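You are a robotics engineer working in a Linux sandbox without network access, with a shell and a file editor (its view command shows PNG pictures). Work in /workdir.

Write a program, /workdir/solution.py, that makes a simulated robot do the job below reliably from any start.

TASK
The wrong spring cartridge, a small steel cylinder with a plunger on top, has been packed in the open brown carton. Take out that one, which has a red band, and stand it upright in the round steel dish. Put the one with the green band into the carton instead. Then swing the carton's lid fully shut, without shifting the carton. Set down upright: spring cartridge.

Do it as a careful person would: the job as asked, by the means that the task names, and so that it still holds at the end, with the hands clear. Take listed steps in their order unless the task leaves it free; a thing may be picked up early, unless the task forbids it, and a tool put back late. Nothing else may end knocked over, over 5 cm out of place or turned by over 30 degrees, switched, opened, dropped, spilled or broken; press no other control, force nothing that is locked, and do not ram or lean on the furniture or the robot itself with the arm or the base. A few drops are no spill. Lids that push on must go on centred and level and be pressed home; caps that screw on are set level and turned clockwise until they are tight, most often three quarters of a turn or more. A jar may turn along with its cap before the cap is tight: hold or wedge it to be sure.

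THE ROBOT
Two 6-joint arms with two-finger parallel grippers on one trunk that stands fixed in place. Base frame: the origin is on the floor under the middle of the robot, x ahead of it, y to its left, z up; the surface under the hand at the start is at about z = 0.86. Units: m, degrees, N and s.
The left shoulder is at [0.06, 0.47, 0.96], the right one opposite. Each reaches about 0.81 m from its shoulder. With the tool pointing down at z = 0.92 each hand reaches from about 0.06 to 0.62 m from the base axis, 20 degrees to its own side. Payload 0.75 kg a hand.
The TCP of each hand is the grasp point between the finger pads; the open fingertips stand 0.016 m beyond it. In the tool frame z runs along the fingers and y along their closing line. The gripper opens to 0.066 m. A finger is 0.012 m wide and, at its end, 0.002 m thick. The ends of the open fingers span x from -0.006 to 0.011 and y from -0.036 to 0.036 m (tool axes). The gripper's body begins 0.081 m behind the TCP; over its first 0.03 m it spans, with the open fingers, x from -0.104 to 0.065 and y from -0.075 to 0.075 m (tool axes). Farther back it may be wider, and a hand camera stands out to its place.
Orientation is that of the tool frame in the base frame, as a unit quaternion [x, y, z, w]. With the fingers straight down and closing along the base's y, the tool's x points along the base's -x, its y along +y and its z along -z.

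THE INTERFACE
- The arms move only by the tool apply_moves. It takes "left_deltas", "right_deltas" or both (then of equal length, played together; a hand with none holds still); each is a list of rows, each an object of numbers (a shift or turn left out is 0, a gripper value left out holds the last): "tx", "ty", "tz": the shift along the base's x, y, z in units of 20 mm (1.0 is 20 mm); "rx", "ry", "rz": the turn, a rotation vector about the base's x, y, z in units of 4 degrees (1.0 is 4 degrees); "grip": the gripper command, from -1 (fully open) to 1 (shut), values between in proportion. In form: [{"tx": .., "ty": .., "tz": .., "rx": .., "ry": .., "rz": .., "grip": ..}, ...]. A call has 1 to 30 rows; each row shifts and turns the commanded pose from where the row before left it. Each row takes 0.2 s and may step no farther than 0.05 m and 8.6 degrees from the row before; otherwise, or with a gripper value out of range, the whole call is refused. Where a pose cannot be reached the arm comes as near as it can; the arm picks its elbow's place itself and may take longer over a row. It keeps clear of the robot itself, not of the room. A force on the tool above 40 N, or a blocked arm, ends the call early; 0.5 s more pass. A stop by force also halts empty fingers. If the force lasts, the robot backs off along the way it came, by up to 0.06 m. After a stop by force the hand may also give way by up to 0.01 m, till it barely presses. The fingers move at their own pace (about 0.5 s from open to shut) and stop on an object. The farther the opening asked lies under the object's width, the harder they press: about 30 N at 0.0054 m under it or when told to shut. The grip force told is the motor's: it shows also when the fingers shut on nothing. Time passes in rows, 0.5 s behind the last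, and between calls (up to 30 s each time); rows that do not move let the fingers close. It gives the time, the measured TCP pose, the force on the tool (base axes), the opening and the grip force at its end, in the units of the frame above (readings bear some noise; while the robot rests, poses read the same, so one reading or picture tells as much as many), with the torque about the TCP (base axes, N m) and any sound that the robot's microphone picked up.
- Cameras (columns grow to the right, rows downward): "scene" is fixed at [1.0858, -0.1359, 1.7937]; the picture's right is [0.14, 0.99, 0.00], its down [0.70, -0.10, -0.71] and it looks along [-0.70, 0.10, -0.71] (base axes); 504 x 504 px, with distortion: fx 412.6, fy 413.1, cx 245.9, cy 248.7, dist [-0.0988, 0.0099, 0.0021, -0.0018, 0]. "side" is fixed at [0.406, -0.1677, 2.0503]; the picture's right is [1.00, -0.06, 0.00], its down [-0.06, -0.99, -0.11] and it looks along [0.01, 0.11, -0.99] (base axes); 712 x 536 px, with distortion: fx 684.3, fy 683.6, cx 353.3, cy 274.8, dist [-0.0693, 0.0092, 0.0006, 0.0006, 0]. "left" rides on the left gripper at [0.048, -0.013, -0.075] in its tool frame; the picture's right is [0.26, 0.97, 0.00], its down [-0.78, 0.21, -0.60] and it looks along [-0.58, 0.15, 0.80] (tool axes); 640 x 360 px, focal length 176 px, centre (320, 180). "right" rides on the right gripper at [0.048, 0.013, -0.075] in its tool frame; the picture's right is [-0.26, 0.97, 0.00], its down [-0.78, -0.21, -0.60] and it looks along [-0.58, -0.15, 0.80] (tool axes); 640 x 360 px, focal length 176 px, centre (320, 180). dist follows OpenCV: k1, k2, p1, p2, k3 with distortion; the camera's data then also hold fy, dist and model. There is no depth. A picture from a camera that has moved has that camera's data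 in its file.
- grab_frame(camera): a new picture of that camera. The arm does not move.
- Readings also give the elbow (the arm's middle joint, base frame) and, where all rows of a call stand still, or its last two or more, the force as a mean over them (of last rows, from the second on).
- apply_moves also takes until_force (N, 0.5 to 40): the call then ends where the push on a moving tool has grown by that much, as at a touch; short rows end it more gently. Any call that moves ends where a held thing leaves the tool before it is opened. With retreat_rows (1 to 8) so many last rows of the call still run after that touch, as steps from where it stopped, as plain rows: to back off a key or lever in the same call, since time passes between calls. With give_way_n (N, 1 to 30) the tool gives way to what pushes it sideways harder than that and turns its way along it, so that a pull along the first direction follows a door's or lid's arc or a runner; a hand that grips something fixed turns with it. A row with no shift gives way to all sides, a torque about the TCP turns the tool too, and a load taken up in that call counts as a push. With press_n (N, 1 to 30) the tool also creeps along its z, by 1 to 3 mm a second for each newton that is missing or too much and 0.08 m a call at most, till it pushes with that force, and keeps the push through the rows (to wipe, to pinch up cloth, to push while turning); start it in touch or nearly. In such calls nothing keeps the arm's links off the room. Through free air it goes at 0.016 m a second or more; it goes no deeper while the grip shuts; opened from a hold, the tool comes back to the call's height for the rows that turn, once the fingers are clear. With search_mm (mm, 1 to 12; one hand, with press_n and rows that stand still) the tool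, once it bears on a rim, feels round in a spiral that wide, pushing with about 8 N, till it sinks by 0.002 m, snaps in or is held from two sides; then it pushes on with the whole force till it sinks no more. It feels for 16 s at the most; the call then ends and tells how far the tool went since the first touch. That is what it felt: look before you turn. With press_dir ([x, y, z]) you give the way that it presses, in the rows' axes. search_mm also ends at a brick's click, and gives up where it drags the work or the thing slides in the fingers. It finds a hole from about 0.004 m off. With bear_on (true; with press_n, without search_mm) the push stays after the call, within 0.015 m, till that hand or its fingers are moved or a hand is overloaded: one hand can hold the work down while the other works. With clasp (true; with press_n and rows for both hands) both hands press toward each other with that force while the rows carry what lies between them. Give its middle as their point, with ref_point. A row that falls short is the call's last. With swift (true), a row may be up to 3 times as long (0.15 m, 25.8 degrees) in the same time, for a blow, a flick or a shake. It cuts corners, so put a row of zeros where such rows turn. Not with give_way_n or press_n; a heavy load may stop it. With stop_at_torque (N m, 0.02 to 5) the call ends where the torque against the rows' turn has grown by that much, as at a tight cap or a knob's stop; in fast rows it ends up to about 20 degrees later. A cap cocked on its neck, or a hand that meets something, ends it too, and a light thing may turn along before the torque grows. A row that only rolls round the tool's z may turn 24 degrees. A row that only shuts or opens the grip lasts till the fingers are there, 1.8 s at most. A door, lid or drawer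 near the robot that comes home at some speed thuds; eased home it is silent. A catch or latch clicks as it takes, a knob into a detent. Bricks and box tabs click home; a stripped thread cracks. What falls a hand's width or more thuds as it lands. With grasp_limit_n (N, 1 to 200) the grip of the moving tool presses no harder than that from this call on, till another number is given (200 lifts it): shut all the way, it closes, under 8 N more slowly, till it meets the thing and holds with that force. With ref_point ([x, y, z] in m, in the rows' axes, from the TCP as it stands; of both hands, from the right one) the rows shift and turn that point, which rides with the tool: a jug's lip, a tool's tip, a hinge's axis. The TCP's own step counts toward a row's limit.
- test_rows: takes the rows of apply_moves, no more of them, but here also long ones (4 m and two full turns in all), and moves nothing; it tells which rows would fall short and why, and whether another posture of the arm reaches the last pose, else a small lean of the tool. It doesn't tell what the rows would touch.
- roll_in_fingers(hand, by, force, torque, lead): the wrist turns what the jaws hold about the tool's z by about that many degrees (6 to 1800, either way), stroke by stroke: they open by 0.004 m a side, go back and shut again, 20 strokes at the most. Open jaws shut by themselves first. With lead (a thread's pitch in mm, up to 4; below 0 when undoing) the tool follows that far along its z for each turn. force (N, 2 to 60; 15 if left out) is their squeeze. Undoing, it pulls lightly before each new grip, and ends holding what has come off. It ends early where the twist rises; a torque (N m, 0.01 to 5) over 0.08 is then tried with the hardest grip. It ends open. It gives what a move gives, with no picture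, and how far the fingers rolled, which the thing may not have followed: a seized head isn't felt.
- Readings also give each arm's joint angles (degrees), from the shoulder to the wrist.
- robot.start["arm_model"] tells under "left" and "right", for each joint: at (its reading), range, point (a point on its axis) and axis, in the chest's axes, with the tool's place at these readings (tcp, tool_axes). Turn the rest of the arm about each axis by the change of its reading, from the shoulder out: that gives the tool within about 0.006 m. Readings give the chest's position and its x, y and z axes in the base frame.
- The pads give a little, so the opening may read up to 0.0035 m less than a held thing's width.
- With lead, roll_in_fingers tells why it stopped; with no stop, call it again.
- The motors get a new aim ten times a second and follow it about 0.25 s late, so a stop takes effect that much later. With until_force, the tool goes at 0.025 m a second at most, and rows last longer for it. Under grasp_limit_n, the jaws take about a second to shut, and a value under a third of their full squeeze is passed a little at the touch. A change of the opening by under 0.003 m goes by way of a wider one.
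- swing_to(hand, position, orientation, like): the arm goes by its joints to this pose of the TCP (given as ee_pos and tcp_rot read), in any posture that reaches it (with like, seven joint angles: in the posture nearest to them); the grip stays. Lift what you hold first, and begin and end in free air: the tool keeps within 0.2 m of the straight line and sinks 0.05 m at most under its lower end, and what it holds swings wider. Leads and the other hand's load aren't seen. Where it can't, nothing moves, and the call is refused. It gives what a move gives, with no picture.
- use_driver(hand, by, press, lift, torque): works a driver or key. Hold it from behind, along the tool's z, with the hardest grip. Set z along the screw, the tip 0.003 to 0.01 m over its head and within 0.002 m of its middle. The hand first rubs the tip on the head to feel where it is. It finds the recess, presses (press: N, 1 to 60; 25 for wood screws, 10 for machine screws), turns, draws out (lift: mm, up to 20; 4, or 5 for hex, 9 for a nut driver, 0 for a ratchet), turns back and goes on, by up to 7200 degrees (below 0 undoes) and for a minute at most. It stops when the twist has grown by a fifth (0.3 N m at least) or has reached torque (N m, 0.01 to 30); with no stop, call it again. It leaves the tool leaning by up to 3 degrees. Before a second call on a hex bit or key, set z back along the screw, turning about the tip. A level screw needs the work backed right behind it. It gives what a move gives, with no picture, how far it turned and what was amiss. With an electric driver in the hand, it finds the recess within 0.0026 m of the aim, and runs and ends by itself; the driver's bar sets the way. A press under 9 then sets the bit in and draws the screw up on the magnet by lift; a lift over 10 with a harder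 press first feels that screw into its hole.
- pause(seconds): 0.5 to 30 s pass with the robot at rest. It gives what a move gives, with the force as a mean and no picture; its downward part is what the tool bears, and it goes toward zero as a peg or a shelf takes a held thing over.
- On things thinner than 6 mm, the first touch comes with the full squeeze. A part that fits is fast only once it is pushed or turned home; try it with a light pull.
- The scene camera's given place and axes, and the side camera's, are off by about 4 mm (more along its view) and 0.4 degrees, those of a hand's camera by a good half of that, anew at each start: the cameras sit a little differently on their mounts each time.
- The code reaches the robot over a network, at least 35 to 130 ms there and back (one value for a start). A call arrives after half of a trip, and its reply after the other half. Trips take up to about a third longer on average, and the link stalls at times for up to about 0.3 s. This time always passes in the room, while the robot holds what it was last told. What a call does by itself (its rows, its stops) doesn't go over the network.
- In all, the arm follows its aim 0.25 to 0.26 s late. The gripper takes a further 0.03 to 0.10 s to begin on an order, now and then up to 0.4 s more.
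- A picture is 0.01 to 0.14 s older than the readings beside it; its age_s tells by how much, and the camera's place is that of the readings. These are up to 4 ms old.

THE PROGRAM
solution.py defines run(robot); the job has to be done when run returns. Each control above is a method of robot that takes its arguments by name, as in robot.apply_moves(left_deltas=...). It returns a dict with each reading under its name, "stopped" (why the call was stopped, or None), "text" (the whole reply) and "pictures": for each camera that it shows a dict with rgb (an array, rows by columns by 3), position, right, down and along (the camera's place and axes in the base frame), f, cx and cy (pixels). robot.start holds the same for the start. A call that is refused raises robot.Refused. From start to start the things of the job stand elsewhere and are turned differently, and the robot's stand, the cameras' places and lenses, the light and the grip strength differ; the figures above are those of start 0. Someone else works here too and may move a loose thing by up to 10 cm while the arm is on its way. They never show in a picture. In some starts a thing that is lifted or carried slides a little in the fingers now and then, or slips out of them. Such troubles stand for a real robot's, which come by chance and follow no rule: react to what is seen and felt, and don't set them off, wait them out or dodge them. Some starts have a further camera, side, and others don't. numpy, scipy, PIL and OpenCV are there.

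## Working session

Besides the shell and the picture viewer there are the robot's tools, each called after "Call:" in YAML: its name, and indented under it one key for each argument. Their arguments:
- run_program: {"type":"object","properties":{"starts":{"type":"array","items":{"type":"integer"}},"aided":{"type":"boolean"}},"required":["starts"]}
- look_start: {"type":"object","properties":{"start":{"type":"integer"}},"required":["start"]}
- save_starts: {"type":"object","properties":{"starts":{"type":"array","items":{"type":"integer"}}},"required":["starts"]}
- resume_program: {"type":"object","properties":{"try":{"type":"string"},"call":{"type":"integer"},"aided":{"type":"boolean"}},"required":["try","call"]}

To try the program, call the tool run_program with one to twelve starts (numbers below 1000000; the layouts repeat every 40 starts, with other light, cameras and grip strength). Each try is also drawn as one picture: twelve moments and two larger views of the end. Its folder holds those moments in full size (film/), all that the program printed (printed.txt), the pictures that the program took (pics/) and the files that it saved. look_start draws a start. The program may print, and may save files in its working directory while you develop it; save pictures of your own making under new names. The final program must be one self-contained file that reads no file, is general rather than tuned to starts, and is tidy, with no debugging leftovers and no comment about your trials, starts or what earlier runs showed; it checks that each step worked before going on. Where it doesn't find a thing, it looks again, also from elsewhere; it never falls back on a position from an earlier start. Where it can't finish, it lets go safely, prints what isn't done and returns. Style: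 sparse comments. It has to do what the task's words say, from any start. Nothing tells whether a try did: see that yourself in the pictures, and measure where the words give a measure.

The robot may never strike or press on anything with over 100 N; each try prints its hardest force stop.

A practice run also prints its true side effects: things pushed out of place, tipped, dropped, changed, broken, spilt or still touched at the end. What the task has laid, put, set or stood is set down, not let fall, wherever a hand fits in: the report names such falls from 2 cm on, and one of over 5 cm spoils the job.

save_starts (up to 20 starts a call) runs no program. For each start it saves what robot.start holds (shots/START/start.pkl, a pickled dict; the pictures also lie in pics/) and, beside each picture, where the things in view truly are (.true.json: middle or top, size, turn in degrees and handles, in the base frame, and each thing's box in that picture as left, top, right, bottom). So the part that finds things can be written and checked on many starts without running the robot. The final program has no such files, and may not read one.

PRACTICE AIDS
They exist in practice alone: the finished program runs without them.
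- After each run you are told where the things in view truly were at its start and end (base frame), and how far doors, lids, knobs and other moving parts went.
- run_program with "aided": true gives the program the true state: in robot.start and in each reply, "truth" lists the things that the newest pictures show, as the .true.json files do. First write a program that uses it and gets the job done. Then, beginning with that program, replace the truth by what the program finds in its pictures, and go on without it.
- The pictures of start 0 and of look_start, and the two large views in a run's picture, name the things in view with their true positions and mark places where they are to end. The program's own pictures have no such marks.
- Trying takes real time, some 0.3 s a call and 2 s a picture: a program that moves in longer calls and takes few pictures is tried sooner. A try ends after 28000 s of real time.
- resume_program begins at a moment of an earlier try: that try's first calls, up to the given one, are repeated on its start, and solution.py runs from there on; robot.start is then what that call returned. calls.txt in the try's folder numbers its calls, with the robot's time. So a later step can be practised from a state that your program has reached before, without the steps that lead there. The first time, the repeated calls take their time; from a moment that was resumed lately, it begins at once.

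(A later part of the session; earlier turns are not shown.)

Call:
run_program:
  starts: [680,681,682,683,684,685,686,687,688,689]

```text
start 680: the program ran to its end; ended at 264 s after 173 calls; force stops 0; side effects: none; picture: runs/056_start680/film.png
truly, at the start (base frame, m): spring cartridge middle [0.5, -0.099, 0.876], turned -90.0 degrees; dish top [0.494, -0.302, 0.874], turned -1.0 degrees; spring cartridge middle [0.364, -0.324, 0.873], turned -138.0 degrees; parts carton middle [0.5, -0.1, 0.916], turned 0.0 degrees; carton lid middle [0.5, 0.011, 1.054], turned to 110.1 degrees (shut 0.0, open 175.0); cartridge plunger middle [0.364, -0.324, 0.892], slid to -0.0 (shut 0.0, open 0.009); steel parts dish middle [0.494, -0.302, 0.881], turned -1.0 degrees; tare key middle [0.57, 0.396, 0.888], slid to -0.0 (shut 0.0, open 0.002); sample key middle [0.57, 0.37, 0.888], slid to -0.0 (shut 0.0, open 0.002); tester power switch middle [0.578, 0.57, 0.895], turned to -35.0 degrees (shut -35.0, open 35.0); gauge zero key middle [0.629, 0.235, 0.985], slid to -0.0 (shut 0.0, open 0.002); gauge spindle middle [0.639, 0.235, 0.998], slid to -0.0 (shut 0.0, open 0.03)
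truly, at the end (base frame, m): spring cartridge middle [0.494, -0.299, 0.887], turned -88.0 degrees; dish top [0.494, -0.302, 0.874], turned -1.0 degrees; parts carton middle [0.5, -0.1, 0.916], turned 0.0 degrees; carton lid middle [0.5, -0.101, 0.972], turned to -0.0 degrees (shut 0.0, open 175.0); cartridge plunger middle [0.494, -0.299, 0.906], slid to -0.0 (shut 0.0, open 0.009); steel parts dish middle [0.494, -0.302, 0.881], turned -1.0 degrees; tare key middle [0.57, 0.396, 0.888], slid to -0.0 (shut 0.0, open 0.002); sample key middle [0.57, 0.37, 0.888], slid to -0.0 (shut 0.0, open 0.002); tester power switch middle [0.578, 0.57, 0.895], turned to -35.0 degrees (shut -35.0, open 35.0); gauge zero key middle [0.629, 0.235, 0.985], slid to -0.0 (shut 0.0, open 0.002); gauge spindle middle [0.639, 0.235, 0.998], slid to -0.0 (shut 0.0, open 0.03)
truly, parts that move: carton lid turns from 0 (shut) to 175 (open) degrees: 110.1 at the start, -0 to 110.2 on the way, -0 at the end; cartridge plunger slides from 0 (shut) to 9 (open) mm: -0 at the start, -0 to -0 on the way, -0 at the end; tare key slides from 0 (shut) to 2 (open) mm: -0 at the start, -0 to -0 on the way, -0 at the end; sample key slides from 0 (shut) to 2 (open) mm: -0 at the start, -0 to -0 on the way, -0 at the end; tester power switch turns from -35 (shut) to 35 (open) degrees: -35 at the start, -35 to -35 on the way, -35 at the end; gauge zero key slides from 0 (shut) to 2 (open) mm: -0 at the start, -0 to -0 on the way, -0 at the end; gauge spindle slides from 0 (shut) to 30 (open) mm: -0 at the start, -0 to -0 on the way, -0 at the end; carton tuck flap turns from -4 (shut) to 35 (open) degrees: -4 at the start, -4 to 0.7 on the way, -0.6 at the end
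Done.

start 681: the program ran to its end; ended at 261 s after 169 calls; force stops 0; side effects: none; picture: runs/056_start681/film.png
truly, at the start (base frame, m): spring cartridge middle [0.45, 0.051, 0.876], turned -90.0 degrees; dish top [0.47, -0.15, 0.874], turned -90.0 degrees; spring cartridge middle [0.24, -0.209, 0.873], turned 157.0 degrees; parts carton middle [0.45, 0.05, 0.916], turned 0.0 degrees; carton lid middle [0.45, 0.161, 1.054], turned to 110.1 degrees (shut 0.0, open 175.0); carton tuck flap middle [0.45, 0.177, 1.128], turned to -4.0 degrees (shut -4.0, open 35.0); lifting lever middle [0.579, 0.321, 1.044], turned to 0.0 degrees (shut 0.0, open 30.0); gauge zero key middle [0.579, 0.385, 0.985], slid to -0.0 (shut 0.0, open 0.002); gauge spindle middle [0.589, 0.385, 0.998], slid to -0.0 (shut 0.0, open 0.03); sample key middle [0.52, 0.52, 0.888], slid to -0.0 (shut 0.0, open 0.002); tare key middle [0.52, 0.546, 0.888], slid to -0.0 (shut 0.0, open 0.002); cartridge plunger middle [0.24, -0.209, 0.892], slid to -0.0 (shut 0.0, open 0.009); height gauge middle [0.615, 0.385, 0.967], turned -90.0 degrees; counting scale middle [0.61, 0.57, 0.886], turned -90.0 degrees; bagged timing belt middle [0.627, -0.458, 0.865], turned 6.0 degrees
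truly, at the end (base frame, m): spring cartridge middle [0.472, -0.147, 0.887], turned -93.0 degrees; dish top [0.47, -0.15, 0.874], turned -90.0 degrees; parts carton middle [0.449, 0.049, 0.916], turned 0.0 degrees; carton lid middle [0.449, 0.048, 0.972], turned to -0.0 degrees (shut 0.0, open 175.0); lifting lever middle [0.579, 0.321, 1.044], turned to 0.0 degrees (shut 0.0, open 30.0); gauge zero key middle [0.579, 0.385, 0.985], slid to -0.0 (shut 0.0, open 0.002); gauge spindle middle [0.589, 0.385, 0.998], slid to -0.0 (shut 0.0, open 0.03); sample key middle [0.52, 0.52, 0.888], slid to -0.0 (shut 0.0, open 0.002); tare key middle [0.52, 0.546, 0.888], slid to -0.0 (shut 0.0, open 0.002); height gauge middle [0.615, 0.385, 0.967], turned -90.0 degrees; counting scale middle [0.61, 0.57, 0.886], turned -90.0 degrees; bagged timing belt middle [0.627, -0.458, 0.865], turned 6.0 degrees; cartridge plunger middle [0.472, -0.147, 0.906], slid to -0.0 (shut 0.0, open 0.009)
truly, parts that move: carton lid turns from 0 (shut) to 175 (open) degrees: 110.1 at the start, -0 to 110.6 on the way, -0 at the end; carton tuck flap turns from -4 (shut) to 35 (open) degrees: -4 at the start, -4 to 0.6 on the way, -0.6 at the end; lifting lever turns from 0 (shut) to 30 (open) degrees: 0 at the start, 0 to 0 on the way, 0 at the end; gauge zero key slides from 0 (shut) to 2 (open) mm: -0 at the start, -0 to -0 on the way, -0 at the end; gauge spindle slides from 0 (shut) to 30 (open) mm: -0 at the start, -0 to -0 on the way, -0 at the end; sample key slides from 0 (shut) to 2 (open) mm: -0 at the start, -0 to -0 on the way, -0 at the end; tare key slides from 0 (shut) to 2 (open) mm: -0 at the start, -0 to -0 on the way, -0 at the end; cartridge plunger slides from 0 (shut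) to 9 (open) mm: -0 at the start, -0 to -0 on the way, -0 at the end
Done.

start 682: the program ran to its end; ended at 313 s after 200 calls; force stops 0; side effects: none; picture: runs/056_start682/film.png
truly, at the start (base frame, m): spring cartridge middle [0.45, -0.049, 0.876], turned -90.0 degrees; dish top [0.43, -0.332, 0.874], turned 23.0 degrees; spring cartridge middle [0.419, -0.188, 0.873], turned -140.0 degrees; parts carton middle [0.45, -0.05, 0.916], turned 0.0 degrees; carton lid middle [0.45, 0.061, 1.054], turned to 110.1 degrees (shut 0.0, open 175.0); steel parts dish middle [0.43, -0.332, 0.881], turned 23.0 degrees; tare key middle [0.52, 0.446, 0.888], slid to -0.0 (shut 0.0, open 0.002); sample key middle [0.52, 0.42, 0.888], slid to -0.0 (shut 0.0, open 0.002); gauge zero key middle [0.579, 0.285, 0.985], slid to -0.0 (shut 0.0, open 0.002); gauge spindle middle [0.589, 0.285, 0.998], slid to -0.0 (shut 0.0, open 0.03); tester power switch middle [0.528, 0.62, 0.895], turned to -35.0 degrees (shut -35.0, open 35.0); lifting lever middle [0.579, 0.221, 1.044], turned to 0.0 degrees (shut 0.0, open 30.0); cartridge plunger middle [0.419, -0.188, 0.892], slid to -0.0 (shut 0.0, open 0.009); counting scale middle [0.61, 0.47, 0.886], turned -90.0 degrees; carton tuck flap middle [0.45, 0.077, 1.128], turned to -4.0 degrees (shut -4.0, open 35.0); bagged timing belt middle [0.62, -0.43, 0.865], turned 16.0 degrees
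truly, at the end (base frame, m): spring cartridge middle [0.425, -0.331, 0.887], turned -110.0 degrees; dish top [0.43, -0.332, 0.874], turned 23.0 degrees; parts carton middle [0.442, -0.052, 0.916], turned -3.0 degrees; carton lid middle [0.442, -0.053, 0.972], turned to -0.0 degrees (shut 0.0, open 175.0); cartridge plunger middle [0.425, -0.331, 0.906], slid to -0.0 (shut 0.0, open 0.009); steel parts dish middle [0.43, -0.332, 0.881], turned 23.0 degrees; tare key middle [0.52, 0.446, 0.888], slid to -0.0 (shut 0.0, open 0.002); sample key middle [0.52, 0.42, 0.888], slid to -0.0 (shut 0.0, open 0.002); gauge zero key middle [0.579, 0.285, 0.985], slid to -0.0 (shut 0.0, open 0.002); gauge spindle middle [0.589, 0.285, 0.998], slid to -0.0 (shut 0.0, open 0.03); tester power switch middle [0.528, 0.62, 0.895], turned to -35.0 degrees (shut -35.0, open 35.0); lifting lever middle [0.579, 0.221, 1.044], turned to 0.0 degrees (shut 0.0, open 30.0); counting scale middle [0.61, 0.47, 0.886], turned -90.0 degrees; bagged timing belt middle [0.62, -0.43, 0.865], turned 16.0 degrees; bagged timing belt middle [0.616, -0.358, 0.867], turned -11.0 degrees; height gauge middle [0.615, 0.285, 0.967], turned -90.0 degrees
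truly, parts that move: carton lid turns from 0 (shut) to 175 (open) degrees: 110.1 at the start, -0 to 111.3 on the way, -0 at the end; tare key slides from 0 (shut) to 2 (open) mm: -0 at the start, -0 to -0 on the way, -0 at the end; sample key slides from 0 (shut) to 2 (open) mm: -0 at the start, -0 to -0 on the way, -0 at the end; gauge zero key slides from 0 (shut) to 2 (open) mm: -0 at the start, -0 to -0 on the way, -0 at the end; gauge spindle slides from 0 (shut) to 30 (open) mm: -0 at the start, -0 to -0 on the way, -0 at the end; tester power switch turns from -35 (shut) to 35 (open) degrees: -35 at the start, -35 to -35 on the way, -35 at the end; lifting lever turns from 0 (shut) to 30 (open) degrees: 0 at the start, 0 to 0 on the way, 0 at the end; cartridge plunger slides from 0 (shut) to 9 (open) mm: -0 at the start, -0 to 0.1 on the way, -0 at the end
Trying again: the cartridge is out of sight.
Done.

start 683: the program ran to its end; ended at 398 s after 263 calls; force stops 0; side effects: none; picture: runs/056_start683/film.png
truly, at the start (base frame, m): spring cartridge middle [0.5, -0.049, 0.876], turned -90.0 degrees; dish top [0.471, -0.35, 0.874], turned -154.0 degrees; spring cartridge middle [0.285, -0.15, 0.873], turned 137.0 degrees; parts carton middle [0.5, -0.05, 0.916], turned 0.0 degrees; carton lid middle [0.5, 0.061, 1.054], turned to 110.1 degrees (shut 0.0, open 175.0); steel parts dish middle [0.471, -0.35, 0.881], turned -154.0 degrees; tare key middle [0.57, 0.446, 0.888], slid to -0.0 (shut 0.0, open 0.002); sample key middle [0.57, 0.42, 0.888], slid to -0.0 (shut 0.0, open 0.002); tester power switch middle [0.578, 0.62, 0.895], turned to -35.0 degrees (shut -35.0, open 35.0); gauge zero key middle [0.629,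 0.285, 0.985], slid to -0.0 (shut 0.0, open 0.002); cartridge plunger middle [0.285, -0.15, 0.892], slid to -0.0 (shut 0.0, open 0.009); gauge spindle middle [0.639, 0.285, 0.998], slid to -0.0 (shut 0.0, open 0.03); lifting lever middle [0.629, 0.221, 1.044], turned to 0.0 degrees (shut 0.0, open 30.0); carton tuck flap middle [0.5, 0.077, 1.128], turned to -4.0 degrees (shut -4.0, open 35.0)
truly, at the end (base frame, m): spring cartridge middle [0.474, -0.348, 0.887], turned -110.0 degrees; dish top [0.471, -0.35, 0.874], turned -154.0 degrees; parts carton middle [0.498, -0.05, 0.916], turned 0.0 degrees; carton lid middle [0.498, -0.052, 0.972], turned to -0.0 degrees (shut 0.0, open 175.0); cartridge plunger middle [0.474, -0.348, 0.906], slid to -0.0 (shut 0.0, open 0.009); steel parts dish middle [0.471, -0.35, 0.881], turned -154.0 degrees; tare key middle [0.57, 0.446, 0.888], slid to -0.0 (shut 0.0, open 0.002); sample key middle [0.57, 0.42, 0.888], slid to -0.0 (shut 0.0, open 0.002); tester power switch middle [0.578, 0.62, 0.895], turned to -35.0 degrees (shut -35.0, open 35.0); gauge zero key middle [0.629, 0.285, 0.985], slid to -0.0 (shut 0.0, open 0.002); gauge spindle middle [0.639, 0.285, 0.998], slid to -0.0 (shut 0.0, open 0.03); lifting lever middle [0.629, 0.221, 1.044], turned to 0.0 degrees (shut 0.0, open 30.0); counting scale middle [0.66, 0.47, 0.886], turned -90.0 degrees
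truly, parts that move: carton lid turns from 0 (shut) to 175 (open) degrees: 110.1 at the start, -0 to 110.1 on the way, -0 at the end; tare key slides from 0 (shut) to 2 (open) mm: -0 at the start, -0 to -0 on the way, -0 at the end; sample key slides from 0 (shut) to 2 (open) mm: -0 at the start, -0 to -0 on the way, -0 at the end; tester power switch turns from -35 (shut) to 35 (open) degrees: -35 at the start, -35 to -35 on the way, -35 at the end; gauge zero key slides from 0 (shut) to 2 (open) mm: -0 at the start, -0 to -0 on the way, -0 at the end; cartridge plunger slides from 0 (shut) to 9 (open) mm: -0 at the start, -0 to 2.7 on the way, -0 at the end; gauge spindle slides from 0 (shut) to 30 (open) mm: -0 at the start, -0 to -0 on the way, -0 at the end; lifting lever turns from 0 (shut) to 30 (open) degrees: 0 at the start, 0 to 0 on the way, 0 at the end
Trying again: the cartridge is out of sight.
Trying again: the cartridge is out of sight.
Done.

start 684: the program ran to its end; ended at 365 s after 232 calls; force stops 0; side effects: none; picture: runs/056_start684/film.png
truly, at the start (base frame, m): spring cartridge middle [0.45, 0.001, 0.876], turned -90.0 degrees; dish top [0.444, -0.221, 0.874], turned 71.0 degrees; spring cartridge middle [0.297, -0.122, 0.873], turned 32.0 degrees; parts carton middle [0.45, 0.0, 0.916], turned 0.0 degrees; carton lid middle [0.45, 0.111, 1.054], turned to 110.1 degrees (shut 0.0, open 175.0); sample key middle [0.52, 0.47, 0.888], slid to -0.0 (shut 0.0, open 0.002); tare key middle [0.52, 0.496, 0.888], slid to -0.0 (shut 0.0, open 0.002); gauge zero key middle [0.579, 0.335, 0.985], slid to -0.0 (shut 0.0, open 0.002); gauge spindle middle [0.589, 0.335, 0.998], slid to -0.0 (shut 0.0, open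 0.03); lifting lever middle [0.579, 0.271, 1.044], turned to 0.0 degrees (shut 0.0, open 30.0); carton tuck flap middle [0.45, 0.127, 1.128], turned to -4.0 degrees (shut -4.0, open 35.0); tester power switch middle [0.528, 0.67, 0.895], turned to -35.0 degrees (shut -35.0, open 35.0); steel parts dish middle [0.444, -0.221, 0.881], turned 71.0 degrees; counting scale middle [0.61, 0.52, 0.886], turned -90.0 degrees; height gauge middle [0.615, 0.335, 0.967], turned -90.0 degrees; cartridge plunger middle [0.297, -0.122, 0.892], slid to -0.0 (shut 0.0, open 0.009)
truly, at the end (base frame, m): spring cartridge middle [0.445, -0.227, 0.887], turned -97.0 degrees; dish top [0.444, -0.221, 0.874], turned 71.0 degrees; parts carton middle [0.454, -0.007, 0.916], turned -2.0 degrees; carton lid middle [0.454, -0.008, 0.972], turned to -0.0 degrees (shut 0.0, open 175.0); sample key middle [0.52, 0.47, 0.888], slid to -0.0 (shut 0.0, open 0.002); tare key middle [0.52, 0.496, 0.888], slid to -0.0 (shut 0.0, open 0.002); gauge zero key middle [0.579, 0.335, 0.985], slid to -0.0 (shut 0.0, open 0.002); gauge spindle middle [0.589, 0.335, 0.998], slid to -0.0 (shut 0.0, open 0.03); lifting lever middle [0.579, 0.271, 1.044], turned to 0.0 degrees (shut 0.0, open 30.0); cartridge plunger middle [0.445, -0.227, 0.906], slid to -0.0 (shut 0.0, open 0.009); steel parts dish middle [0.444, -0.221, 0.881], turned 71.0 degrees; tester power switch middle [0.528, 0.67, 0.895], turned to -35.0 degrees (shut -35.0, open 35.0); counting scale middle [0.61, 0.52, 0.886], turned -90.0 degrees; height gauge middle [0.615, 0.335, 0.967], turned -90.0 degrees; bagged timing belt middle [0.627, -0.508, 0.865], turned 6.0 degrees; bagged timing belt middle [0.62, -0.38, 0.865], turned 16.0 degrees
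truly, parts that move: carton lid turns from 0 (shut) to 175 (open) degrees: 110.1 at the start, -0 to 117.9 on the way, -0 at the end; sample key slides from 0 (shut) to 2 (open) mm: -0 at the start, -0 to -0 on the way, -0 at the end; tare key slides from 0 (shut) to 2 (open) mm: -0 at the start, -0 to -0 on the way, -0 at the end; gauge zero key slides from 0 (shut) to 2 (open) mm: -0 at the start, -0 to -0 on the way, -0 at the end; gauge spindle slides from 0 (shut) to 30 (open) mm: -0 at the start, -0 to -0 on the way, -0 at the end; lifting lever turns from 0 (shut) to 30 (open) degrees: 0 at the start, 0 to 0 on the way, 0 at the end; carton tuck flap turns from -4 (shut) to 35 (open) degrees: -4 at the start, -4 to 0.7 on the way, -0.6 at the end; tester power switch turns from -35 (shut) to 35 (open) degrees: -35 at the start, -35 to -35 on the way, -35 at the end
Trying again: the cartridge is out of sight.
Done.

start 685: the program ran to its end; ended at 489 s after 316 calls; force stops 0; side effects: none; picture: runs/056_start685/film.png
truly, at the start (base frame, m): spring cartridge middle [0.55, 0.051, 0.876], turned -90.0 degrees; dish top [0.553, -0.142, 0.874], turned -77.0 degrees; spring cartridge middle [0.357, -0.235, 0.873], turned -18.0 degrees; parts carton middle [0.55, 0.05, 0.916], turned 0.0 degrees; carton lid middle [0.55, 0.161, 1.054], turned to 110.1 degrees (shut 0.0, open 175.0); cartridge plunger middle [0.357, -0.235, 0.892], slid to -0.0 (shut 0.0, open 0.009); carton tuck flap middle [0.55, 0.177, 1.128], turned to -4.0 degrees (shut -4.0, open 35.0); lifting lever middle [0.679, 0.321, 1.044], turned to 0.0 degrees (shut 0.0, open 30.0); gauge zero key middle [0.679, 0.385, 0.985], slid to -0.0 (shut 0.0, open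 0.002); gauge spindle middle [0.689, 0.385, 0.998], slid to -0.0 (shut 0.0, open 0.03)
truly, at the end (base frame, m): spring cartridge middle [0.553, -0.139, 0.887], turned -108.0 degrees; dish top [0.553, -0.142, 0.874], turned -77.0 degrees; spring cartridge middle [0.553, 0.047, 0.876], turned 130.0 degrees; parts carton middle [0.55, 0.049, 0.916], turned 0.0 degrees; carton lid middle [0.55, 0.048, 0.972], turned to -0.0 degrees (shut 0.0, open 175.0); lifting lever middle [0.679, 0.321, 1.044], turned to 0.0 degrees (shut 0.0, open 30.0); gauge zero key middle [0.679, 0.385, 0.985], slid to -0.0 (shut 0.0, open 0.002); gauge spindle middle [0.689, 0.385, 0.998], slid to -0.0 (shut 0.0, open 0.03)
truly, parts that move: carton lid turns from 0 (shut) to 175 (open) degrees: 110.1 at the start, -0 to 110.6 on the way, -0 at the end; cartridge plunger slides from 0 (shut) to 9 (open) mm: -0 at the start, -0 to 0.1 on the way, -0 at the end; carton tuck flap turns from -4 (shut) to 35 (open) degrees: -4 at the start, -4 to 0.8 on the way, -0.6 at the end; lifting lever turns from 0 (shut) to 30 (open) degrees: 0 at the start, 0 to 0 on the way, 0 at the end; gauge zero key slides from 0 (shut) to 2 (open) mm: -0 at the start, -0 to -0 on the way, -0 at the end; gauge spindle slides from 0 (shut) to 30 (open) mm: -0 at the start, -0 to -0 on the way, -0 at the end
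Done.

start 686: the program ran to its end; ended at 252 s after 168 calls; force stops 0; side effects: none; picture: runs/056_start686/film.png
truly, at the start (base frame, m): spring cartridge middle [0.45, -0.049, 0.876], turned -90.0 degrees; dish top [0.421, -0.332, 0.874], turned -159.0 degrees; spring cartridge middle [0.282, -0.134, 0.873], turned 150.0 degrees; parts carton middle [0.45, -0.05, 0.916], turned 0.0 degrees; carton lid middle [0.45, 0.061, 1.054], turned to 110.1 degrees (shut 0.0, open 175.0); steel parts dish middle [0.421, -0.332, 0.881], turned -159.0 degrees; tare key middle [0.52, 0.446, 0.888], slid to -0.0 (shut 0.0, open 0.002); sample key middle [0.52, 0.42, 0.888], slid to -0.0 (shut 0.0, open 0.002); gauge zero key middle [0.579, 0.285, 0.985], slid to -0.0 (shut 0.0, open 0.002); gauge spindle middle [0.589, 0.285, 0.998], slid to -0.0 (shut 0.0, open 0.03); tester power switch middle [0.528, 0.62, 0.895], turned to -35.0 degrees (shut -35.0, open 35.0); lifting lever middle [0.579, 0.221, 1.044], turned to 0.0 degrees (shut 0.0, open 30.0); counting scale middle [0.61, 0.47, 0.886], turned -90.0 degrees; carton tuck flap middle [0.45, 0.077, 1.128], turned to -4.0 degrees (shut -4.0, open 35.0); cartridge plunger middle [0.282, -0.134, 0.892], slid to -0.0 (shut 0.0, open 0.009); bagged timing belt middle [0.62, -0.43, 0.865], turned 16.0 degrees
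truly, at the end (base frame, m): spring cartridge middle [0.422, -0.33, 0.887], turned -89.0 degrees; dish top [0.421, -0.332, 0.874], turned -159.0 degrees; parts carton middle [0.45, -0.05, 0.916], turned 0.0 degrees; carton lid middle [0.45, -0.051, 0.972], turned to -0.0 degrees (shut 0.0, open 175.0); cartridge plunger middle [0.422, -0.33, 0.906], slid to -0.0 (shut 0.0, open 0.009); steel parts dish middle [0.421, -0.332, 0.881], turned -159.0 degrees; tare key middle [0.52, 0.446, 0.888], slid to -0.0 (shut 0.0, open 0.002); sample key middle [0.52, 0.42, 0.888], slid to -0.0 (shut 0.0, open 0.002); gauge zero key middle [0.579, 0.285, 0.985], slid to -0.0 (shut 0.0, open 0.002); gauge spindle middle [0.589, 0.285, 0.998], slid to -0.0 (shut 0.0, open 0.03); tester power switch middle [0.528, 0.62, 0.895], turned to -35.0 degrees (shut -35.0, open 35.0); lifting lever middle [0.579, 0.221, 1.044], turned to 0.0 degrees (shut 0.0, open 30.0); counting scale middle [0.61, 0.47, 0.886], turned -90.0 degrees; bagged timing belt middle [0.62, -0.43, 0.865], turned 16.0 degrees; height gauge middle [0.615, 0.285, 0.967], turned -90.0 degrees; bagged timing belt middle [0.616, -0.358, 0.867], turned -11.0 degrees
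truly, parts that move: carton lid turns from 0 (shut) to 175 (open) degrees: 110.1 at the start, -0 to 110.2 on the way, -0 at the end; tare key slides from 0 (shut) to 2 (open) mm: -0 at the start, -0 to -0 on the way, -0 at the end; sample key slides from 0 (shut) to 2 (open) mm: -0 at the start, -0 to -0 on the way, -0 at the end; gauge zero key slides from 0 (shut) to 2 (open) mm: -0 at the start, -0 to -0 on the way, -0 at the end; gauge spindle slides from 0 (shut) to 30 (open) mm: -0 at the start, -0 to -0 on the way, -0 at the end; tester power switch turns from -35 (shut) to 35 (open) degrees: -35 at the start, -35 to -35 on the way, -35 at the end; lifting lever turns from 0 (shut) to 30 (open) degrees: 0 at the start, 0 to 0 on the way, 0 at the end; carton tuck flap turns from -4 (shut) to 35 (open) degrees: -4 at the start, -4 to 0.8 on the way, -0.6 at the end
Done.

start 687: the program ran to its end; ended at 296 s after 192 calls; force stops 8, the hardest at 40 N; side effects: none; picture: runs/056_start687/film.png
truly, at the start (base frame, m): spring cartridge middle [0.45, 0.051, 0.876], turned -90.0 degrees; dish top [0.453, -0.201, 0.874], turned 6.0 degrees; spring cartridge middle [0.315, -0.242, 0.873], turned 52.0 degrees; parts carton middle [0.45, 0.05, 0.916], turned 0.0 degrees; carton lid middle [0.45, 0.161, 1.054], turned to 110.1 degrees (shut 0.0, open 175.0); carton tuck flap middle [0.45, 0.177, 1.128], turned to -4.0 degrees (shut -4.0, open 35.0); lifting lever middle [0.579, 0.321, 1.044], turned to 0.0 degrees (shut 0.0, open 30.0); gauge zero key middle [0.579, 0.385, 0.985], slid to -0.0 (shut 0.0, open 0.002); gauge spindle middle [0.589, 0.385, 0.998], slid to -0.0 (shut 0.0, open 0.03); cartridge plunger middle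 [0.315, -0.242, 0.892], slid to -0.0 (shut 0.0, open 0.009); height gauge middle [0.615, 0.385, 0.967], turned -90.0 degrees; steel parts dish middle [0.453, -0.201, 0.881], turned 6.0 degrees; counting scale middle [0.61, 0.57, 0.886], turned -90.0 degrees; tester power switch middle [0.528, 0.72, 0.895], turned to -35.0 degrees (shut -35.0, open 35.0); bagged timing belt middle [0.627, -0.458, 0.865], turned 6.0 degrees
truly, at the end (base frame, m): spring cartridge middle [0.456, -0.199, 0.887], turned -97.0 degrees; dish top [0.453, -0.201, 0.874], turned 6.0 degrees; parts carton middle [0.45, 0.05, 0.916], turned 0.0 degrees; carton lid middle [0.45, 0.049, 0.972], turned to -0.0 degrees (shut 0.0, open 175.0); lifting lever middle [0.579, 0.321, 1.044], turned to 0.0 degrees (shut 0.0, open 30.0); gauge zero key middle [0.579, 0.385, 0.985], slid to -0.0 (shut 0.0, open 0.002); gauge spindle middle [0.589, 0.385, 0.998], slid to -0.0 (shut 0.0, open 0.03); cartridge plunger middle [0.456, -0.199, 0.906], slid to -0.0 (shut 0.0, open 0.009); steel parts dish middle [0.453, -0.201, 0.881], turned 6.0 degrees; height gauge middle [0.615, 0.385, 0.967], turned -90.0 degrees; counting scale middle [0.61, 0.57, 0.886], turned -90.0 degrees; tester power switch middle [0.528, 0.72, 0.895], turned to -35.0 degrees (shut -35.0, open 35.0); bagged timing belt middle [0.627, -0.458, 0.865], turned 6.0 degrees; bagged timing belt middle [0.62, -0.33, 0.865], turned 16.0 degrees
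truly, parts that move: carton lid turns from 0 (shut) to 175 (open) degrees: 110.1 at the start, -0 to 110.2 on the way, -0 at the end; carton tuck flap turns from -4 (shut) to 35 (open) degrees: -4 at the start, -4 to -0.1 on the way, -0.6 at the end; lifting lever turns from 0 (shut) to 30 (open) degrees: 0 at the start, 0 to 0 on the way, 0 at the end; gauge zero key slides from 0 (shut) to 2 (open) mm: -0 at the start, -0 to -0 on the way, -0 at the end; gauge spindle slides from 0 (shut) to 30 (open) mm: -0 at the start, -0 to -0 on the way, -0 at the end; cartridge plunger slides from 0 (shut) to 9 (open) mm: -0 at the start, -0 to -0 on the way, -0 at the end; tester power switch turns from -35 (shut) to 35 (open) degrees: -35 at the start, -35 to -35 on the way, -35 at the end; bagged adjusting bolt top turns from 0 (shut) to 70 (open) degrees: 0.3 at the start, 0.3 to 0.3 on the way, 0.3 at the end
Trying again: stopped in row 3 (right hand): the force on the tool passed its limit at 40 N (the readings are from after the stop); the commanded pose is now the measured one.
Trying again: stopped in row 3 (right hand): the force on the tool passed its limit at 40 N (the readings are from after the stop); the commanded pose is now the measured one.
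Trying again: stopped in row 3 (right hand): the force on the tool passed its limit at 40 N (the readings are from after the stop); the commanded pose is now the measured one.
Trying again: stopped in row 3 (right hand): the force on the tool passed its limit at 40 N (the readings are from after the stop); the commanded pose is now the measured one.
Trying again: stopped in row 3 (right hand): the force on the tool passed its limit at 40 N (the readings are from after the stop); the commanded pose is now the measured one.
Trying again: stopped in row 3 (right hand): the force on the tool passed its limit at 40 N (the readings are from after the stop); the commanded pose is now the measured one.
Trying again: stopped in row 3 (right hand): the force on the tool passed its limit at 40 N (the readings are from after the stop); the commanded pose is now the measured one.
Trying again: stopped in row 3 (right hand): the force on the tool passed its limit at 40 N (the readings are from after the stop); the commanded pose is now the measured one.
Done.

start 688: the program ran to its end; ended at 316 s after 213 calls; force stops 0; side effects: none; picture: runs/056_start688/film.png
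truly, at the start (base frame, m): spring cartridge middle [0.5, -0.049, 0.876], turned -90.0 degrees; dish top [0.435, -0.354, 0.874], turned 170.0 degrees; spring cartridge middle [0.416, -0.164, 0.873], turned -157.0 degrees; parts carton middle [0.5, -0.05, 0.916], turned 0.0 degrees; carton lid middle [0.5, 0.061, 1.054], turned to 110.1 degrees (shut 0.0, open 175.0); steel parts dish middle [0.435, -0.354, 0.881], turned 170.0 degrees; sample key middle [0.57, 0.42, 0.888], slid to -0.0 (shut 0.0, open 0.002); tester power switch middle [0.578, 0.62, 0.895], turned to -35.0 degrees (shut -35.0, open 35.0); gauge zero key middle [0.629, 0.285, 0.985], slid to -0.0 (shut 0.0, open 0.002); gauge spindle middle [0.639, 0.285, 0.998], slid to -0.0 (shut 0.0, open 0.03); cartridge plunger middle [0.416, -0.164, 0.892], slid to -0.0 (shut 0.0, open 0.009); lifting lever middle [0.629, 0.221, 1.044], turned to 0.0 degrees (shut 0.0, open 30.0); carton tuck flap middle [0.5, 0.077, 1.128], turned to -4.0 degrees (shut -4.0, open 35.0)
truly, at the end (base frame, m): spring cartridge middle [0.422, -0.357, 0.887], turned -93.0 degrees; dish top [0.435, -0.354, 0.874], turned 171.0 degrees; parts carton middle [0.5, -0.05, 0.916], turned 0.0 degrees; carton lid middle [0.5, -0.051, 0.972], turned to -0.0 degrees (shut 0.0, open 175.0); cartridge plunger middle [0.422, -0.357, 0.906], slid to -0.0 (shut 0.0, open 0.009); steel parts dish middle [0.435, -0.354, 0.881], turned 171.0 degrees; sample key middle [0.57, 0.42, 0.888], slid to -0.0 (shut 0.0, open 0.002); tester power switch middle [0.578, 0.62, 0.895], turned to -35.0 degrees (shut -35.0, open 35.0); gauge zero key middle [0.629, 0.285, 0.985], slid to -0.0 (shut 0.0, open 0.002); gauge spindle middle [0.639, 0.285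, 0.998], slid to -0.0 (shut 0.0, open 0.03); lifting lever middle [0.629, 0.221, 1.044], turned to 0.0 degrees (shut 0.0, open 30.0); counting scale middle [0.66, 0.47, 0.886], turned -90.0 degrees
truly, parts that move: carton lid turns from 0 (shut) to 175 (open) degrees: 110.1 at the start, -0 to 110.2 on the way, -0 at the end; sample key slides from 0 (shut) to 2 (open) mm: -0 at the start, -0 to -0 on the way, -0 at the end; tester power switch turns from -35 (shut) to 35 (open) degrees: -35 at the start, -35 to -35 on the way, -35 at the end; gauge zero key slides from 0 (shut) to 2 (open) mm: -0 at the start, -0 to -0 on the way, -0 at the end; gauge spindle slides from 0 (shut) to 30 (open) mm: -0 at the start, -0 to -0 on the way, -0 at the end; cartridge plunger slides from 0 (shut) to 9 (open) mm: -0 at the start, -0 to -0 on the way, -0 at the end; lifting lever turns from 0 (shut) to 30 (open) degrees: 0 at the start, 0 to 0 on the way, 0 at the end; carton tuck flap turns from -4 (shut) to 35 (open) degrees: -4 at the start, -4 to 0.8 on the way, -0.6 at the end
Done.

start 689: the program ran to its end; ended at 282 s after 183 calls; force stops 1, the hardest at 40 N; side effects: none; picture: runs/056_start689/film.png
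truly, at the start (base frame, m): spring cartridge middle [0.5, 0.001, 0.876], turned -90.0 degrees; dish top [0.493, -0.283, 0.874], turned -67.0 degrees; spring cartridge middle [0.344, -0.227, 0.873], turned 22.0 degrees; parts carton middle [0.5, 0.0, 0.916], turned 0.0 degrees; carton lid middle [0.5, 0.111, 1.054], turned to 110.1 degrees (shut 0.0, open 175.0); cartridge plunger middle [0.344, -0.227, 0.892], slid to -0.0 (shut 0.0, open 0.009); tare key middle [0.57, 0.496, 0.888], slid to -0.0 (shut 0.0, open 0.002); steel parts dish middle [0.493, -0.283, 0.881], turned -67.0 degrees; gauge zero key middle [0.629, 0.335, 0.985], slid to -0.0 (shut 0.0, open 0.002); carton tuck flap middle [0.5, 0.127, 1.128], turned to -4.0 degrees (shut -4.0, open 35.0); gauge spindle middle [0.639, 0.335, 0.998], slid to -0.0 (shut 0.0, open 0.03); lifting lever middle [0.629, 0.271, 1.044], turned to 0.0 degrees (shut 0.0, open 30.0); tester power switch middle [0.578, 0.67, 0.895], turned to -35.0 degrees (shut -35.0, open 35.0)
truly, at the end (base frame, m): spring cartridge middle [0.495, -0.282, 0.887], turned -94.0 degrees; dish top [0.493, -0.283, 0.874], turned -67.0 degrees; parts carton middle [0.5, 0.001, 0.916], turned 0.0 degrees; carton lid middle [0.5, -0.001, 0.972], turned to -0.0 degrees (shut 0.0, open 175.0); cartridge plunger middle [0.495, -0.282, 0.906], slid to -0.0 (shut 0.0, open 0.009); tare key middle [0.57, 0.496, 0.888], slid to -0.0 (shut 0.0, open 0.002); steel parts dish middle [0.493, -0.283, 0.881], turned -67.0 degrees; gauge zero key middle [0.629, 0.335, 0.985], slid to -0.0 (shut 0.0, open 0.002); gauge spindle middle [0.639, 0.335, 0.998], slid to -0.0 (shut 0.0, open 0.03); lifting lever middle [0.629, 0.271, 1.044], turned to 0.0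 degrees (shut 0.0, open 30.0); tester power switch middle [0.578, 0.67, 0.895], turned to -35.0 degrees (shut -35.0, open 35.0)
truly, parts that move: carton lid turns from 0 (shut) to 175 (open) degrees: 110.1 at the start, -0 to 110.3 on the way, -0 at the end; cartridge plunger slides from 0 (shut) to 9 (open) mm: -0 at the start, -0 to -0 on the way, -0 at the end; tare key slides from 0 (shut) to 2 (open) mm: -0 at the start, -0 to -0 on the way, -0 at the end; gauge zero key slides from 0 (shut) to 2 (open) mm: -0 at the start, -0 to -0 on the way, -0 at the end; carton tuck flap turns from -4 (shut) to 35 (open) degrees: -4 at the start, -4 to 0.6 on the way, -0.6 at the end; gauge spindle slides from 0 (shut) to 30 (open) mm: -0 at the start, -0 to -0 on the way, -0 at the end; lifting lever turns from 0 (shut) to 30 (open) degrees: 0 at the start, 0 to 0 on the way, 0 at the end; tester power switch turns from -35 (shut) to 35 (open) degrees: -35 at the start, -35 to -35 on the way, -35 at the end
Trying again: stopped in row 2 (right hand): the force on the tool passed its limit at 40 N (the readings are from after the stop); the commanded pose is now the measured one.
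Trying again: the cartridge is out of sight.
Done.
```

```bash
cd /workdir && cat > chk.py <<'E'
import cv2,glob,sys,numpy as np
cols=[]
only=sys.argv[2:]
for d in sorted(glob.glob(f'/workdir/runs/{int(sys.argv[1]):03d}_*')):
    if only and d[-3:] not in only: continue
    fs=sorted(glob.glob(d+'/pics/*.png'),key=lambda f:int(f.split('/')[-1].split('_')[0]))
    groups=[]
    for f in fs:
        if '/000_' in f: continue
        if f.endswith('scene.png'): groups.append([])
        elif not f.endswith('side.png') and groups: groups[-1].append(f)
    k=max(i for i,g in enumerate(groups[:-1]) if not g and groups[i-1] and groups[i-2])
    ims=[cv2.imread(groups[j][-1])[20:170,245:395] for j in (k-2,k-1)]
    col=[cv2.resize(((im/255)**0.7*255).astype(np.uint8),(240,240),interpolation=cv2.INTER_CUBIC) for im in ims]
    cv2.putText(col[0],d[-3:],(5,22),0,0.8,(0,0,255),2);cols.append(np.vstack(col))
n=min(5,len(cols))
while len(cols)%n: cols.append(0*cols[0])
cv2.imwrite('/workdir/v/a.png',np.vstack([np.hstack(cols[i:i+n]) for i in range(0,len(cols),n)]))
E
python chk.py 54 672 675 676 && cp v/a.png v/b.png && python chk.py 55 && python -c "
import cv2,numpy as np
cv2.imwrite('v/b.png',np.hstack([cv2.imread('v/b.png'),cv2.imread('v/a.png')]))" && python chk.py 56; cat runs/056_start687/calls.txt | head -80 | cut -c1-170
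```

```text
1 0.3 s grab_frame
2 0.4 s grab_frame
3 7.6 s apply_moves
4 8.7 s apply_moves
5 8.8 s grab_frame
6 15.2 s apply_moves
7 15.4 s grab_frame
8 19.4 s apply_moves
9 20.4 s apply_moves
10 20.5 s grab_frame
11 24.9 s apply_moves
12 26.6 s apply_moves
13 27.6 s apply_moves
14 27.7 s grab_frame
15 30.3 s apply_moves
16 31.5 s apply_moves
17 32.5 s apply_moves
18 34.2 s apply_moves
19 34.3 s grab_frame
20 36.8 s apply_moves
21 38.0 s apply_moves
22 39.3 s apply_moves
23 39.4 s grab_frame
24 41.4 s apply_moves
25 42.6 s apply_moves
26 43.8 s apply_moves
27 44.8 s apply_moves
28 44.9 s grab_frame
29 47.3 s apply_moves
30 49.0 s apply_moves
31 50.5 s apply_moves
32 50.6 s grab_frame
33 50.7 s grab_frame
34 55.3 s apply_moves
35 56.5 s apply_moves
36 57.5 s apply_moves
37 58.7 s apply_moves
38 59.8 s apply_moves
39 59.9 s grab_frame
40 60.0 s grab_frame
41 64.0 s apply_moves
42 64.1 s grab_frame
43 64.2 s grab_frame
44 68.0 s apply_moves
45 69.4 s apply_moves
46 69.5 s grab_frame
47 69.6 s grab_frame
48 73.6 s apply_moves
49 74.8 s apply_moves
50 76.0 s apply_moves
51 77.2 s apply_moves
52 78.5 s apply_moves
53 80.2 s apply_moves
54 81.5 s apply_moves
55 83.9 s apply_moves
56 84.9 s apply_moves
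57 85.0 s grab_frame
58 86.8 s apply_moves
59 87.9 s apply_moves
60 89.7 s apply_moves
61 89.8 s grab_frame
62 92.2 s apply_moves
63 92.3 s grab_frame
64 94.0 s apply_moves
65 95.3 s apply_moves
66 95.4 s grab_frame
67 97.4 s apply_moves
68 98.4 s apply_moves
69 99.4 s apply_moves
70 100.4 s apply_moves
71 101.4 s apply_moves
72 102.8 s apply_moves
73 105.2 s apply_moves
74 106.5 s apply_moves
75 109.7 s apply_moves
76 109.8 s grab_frame
77 109.9 s grab_frame
78 115.0 s apply_moves
79 116.0 s apply_moves
80 116.1 s grab_frame
```

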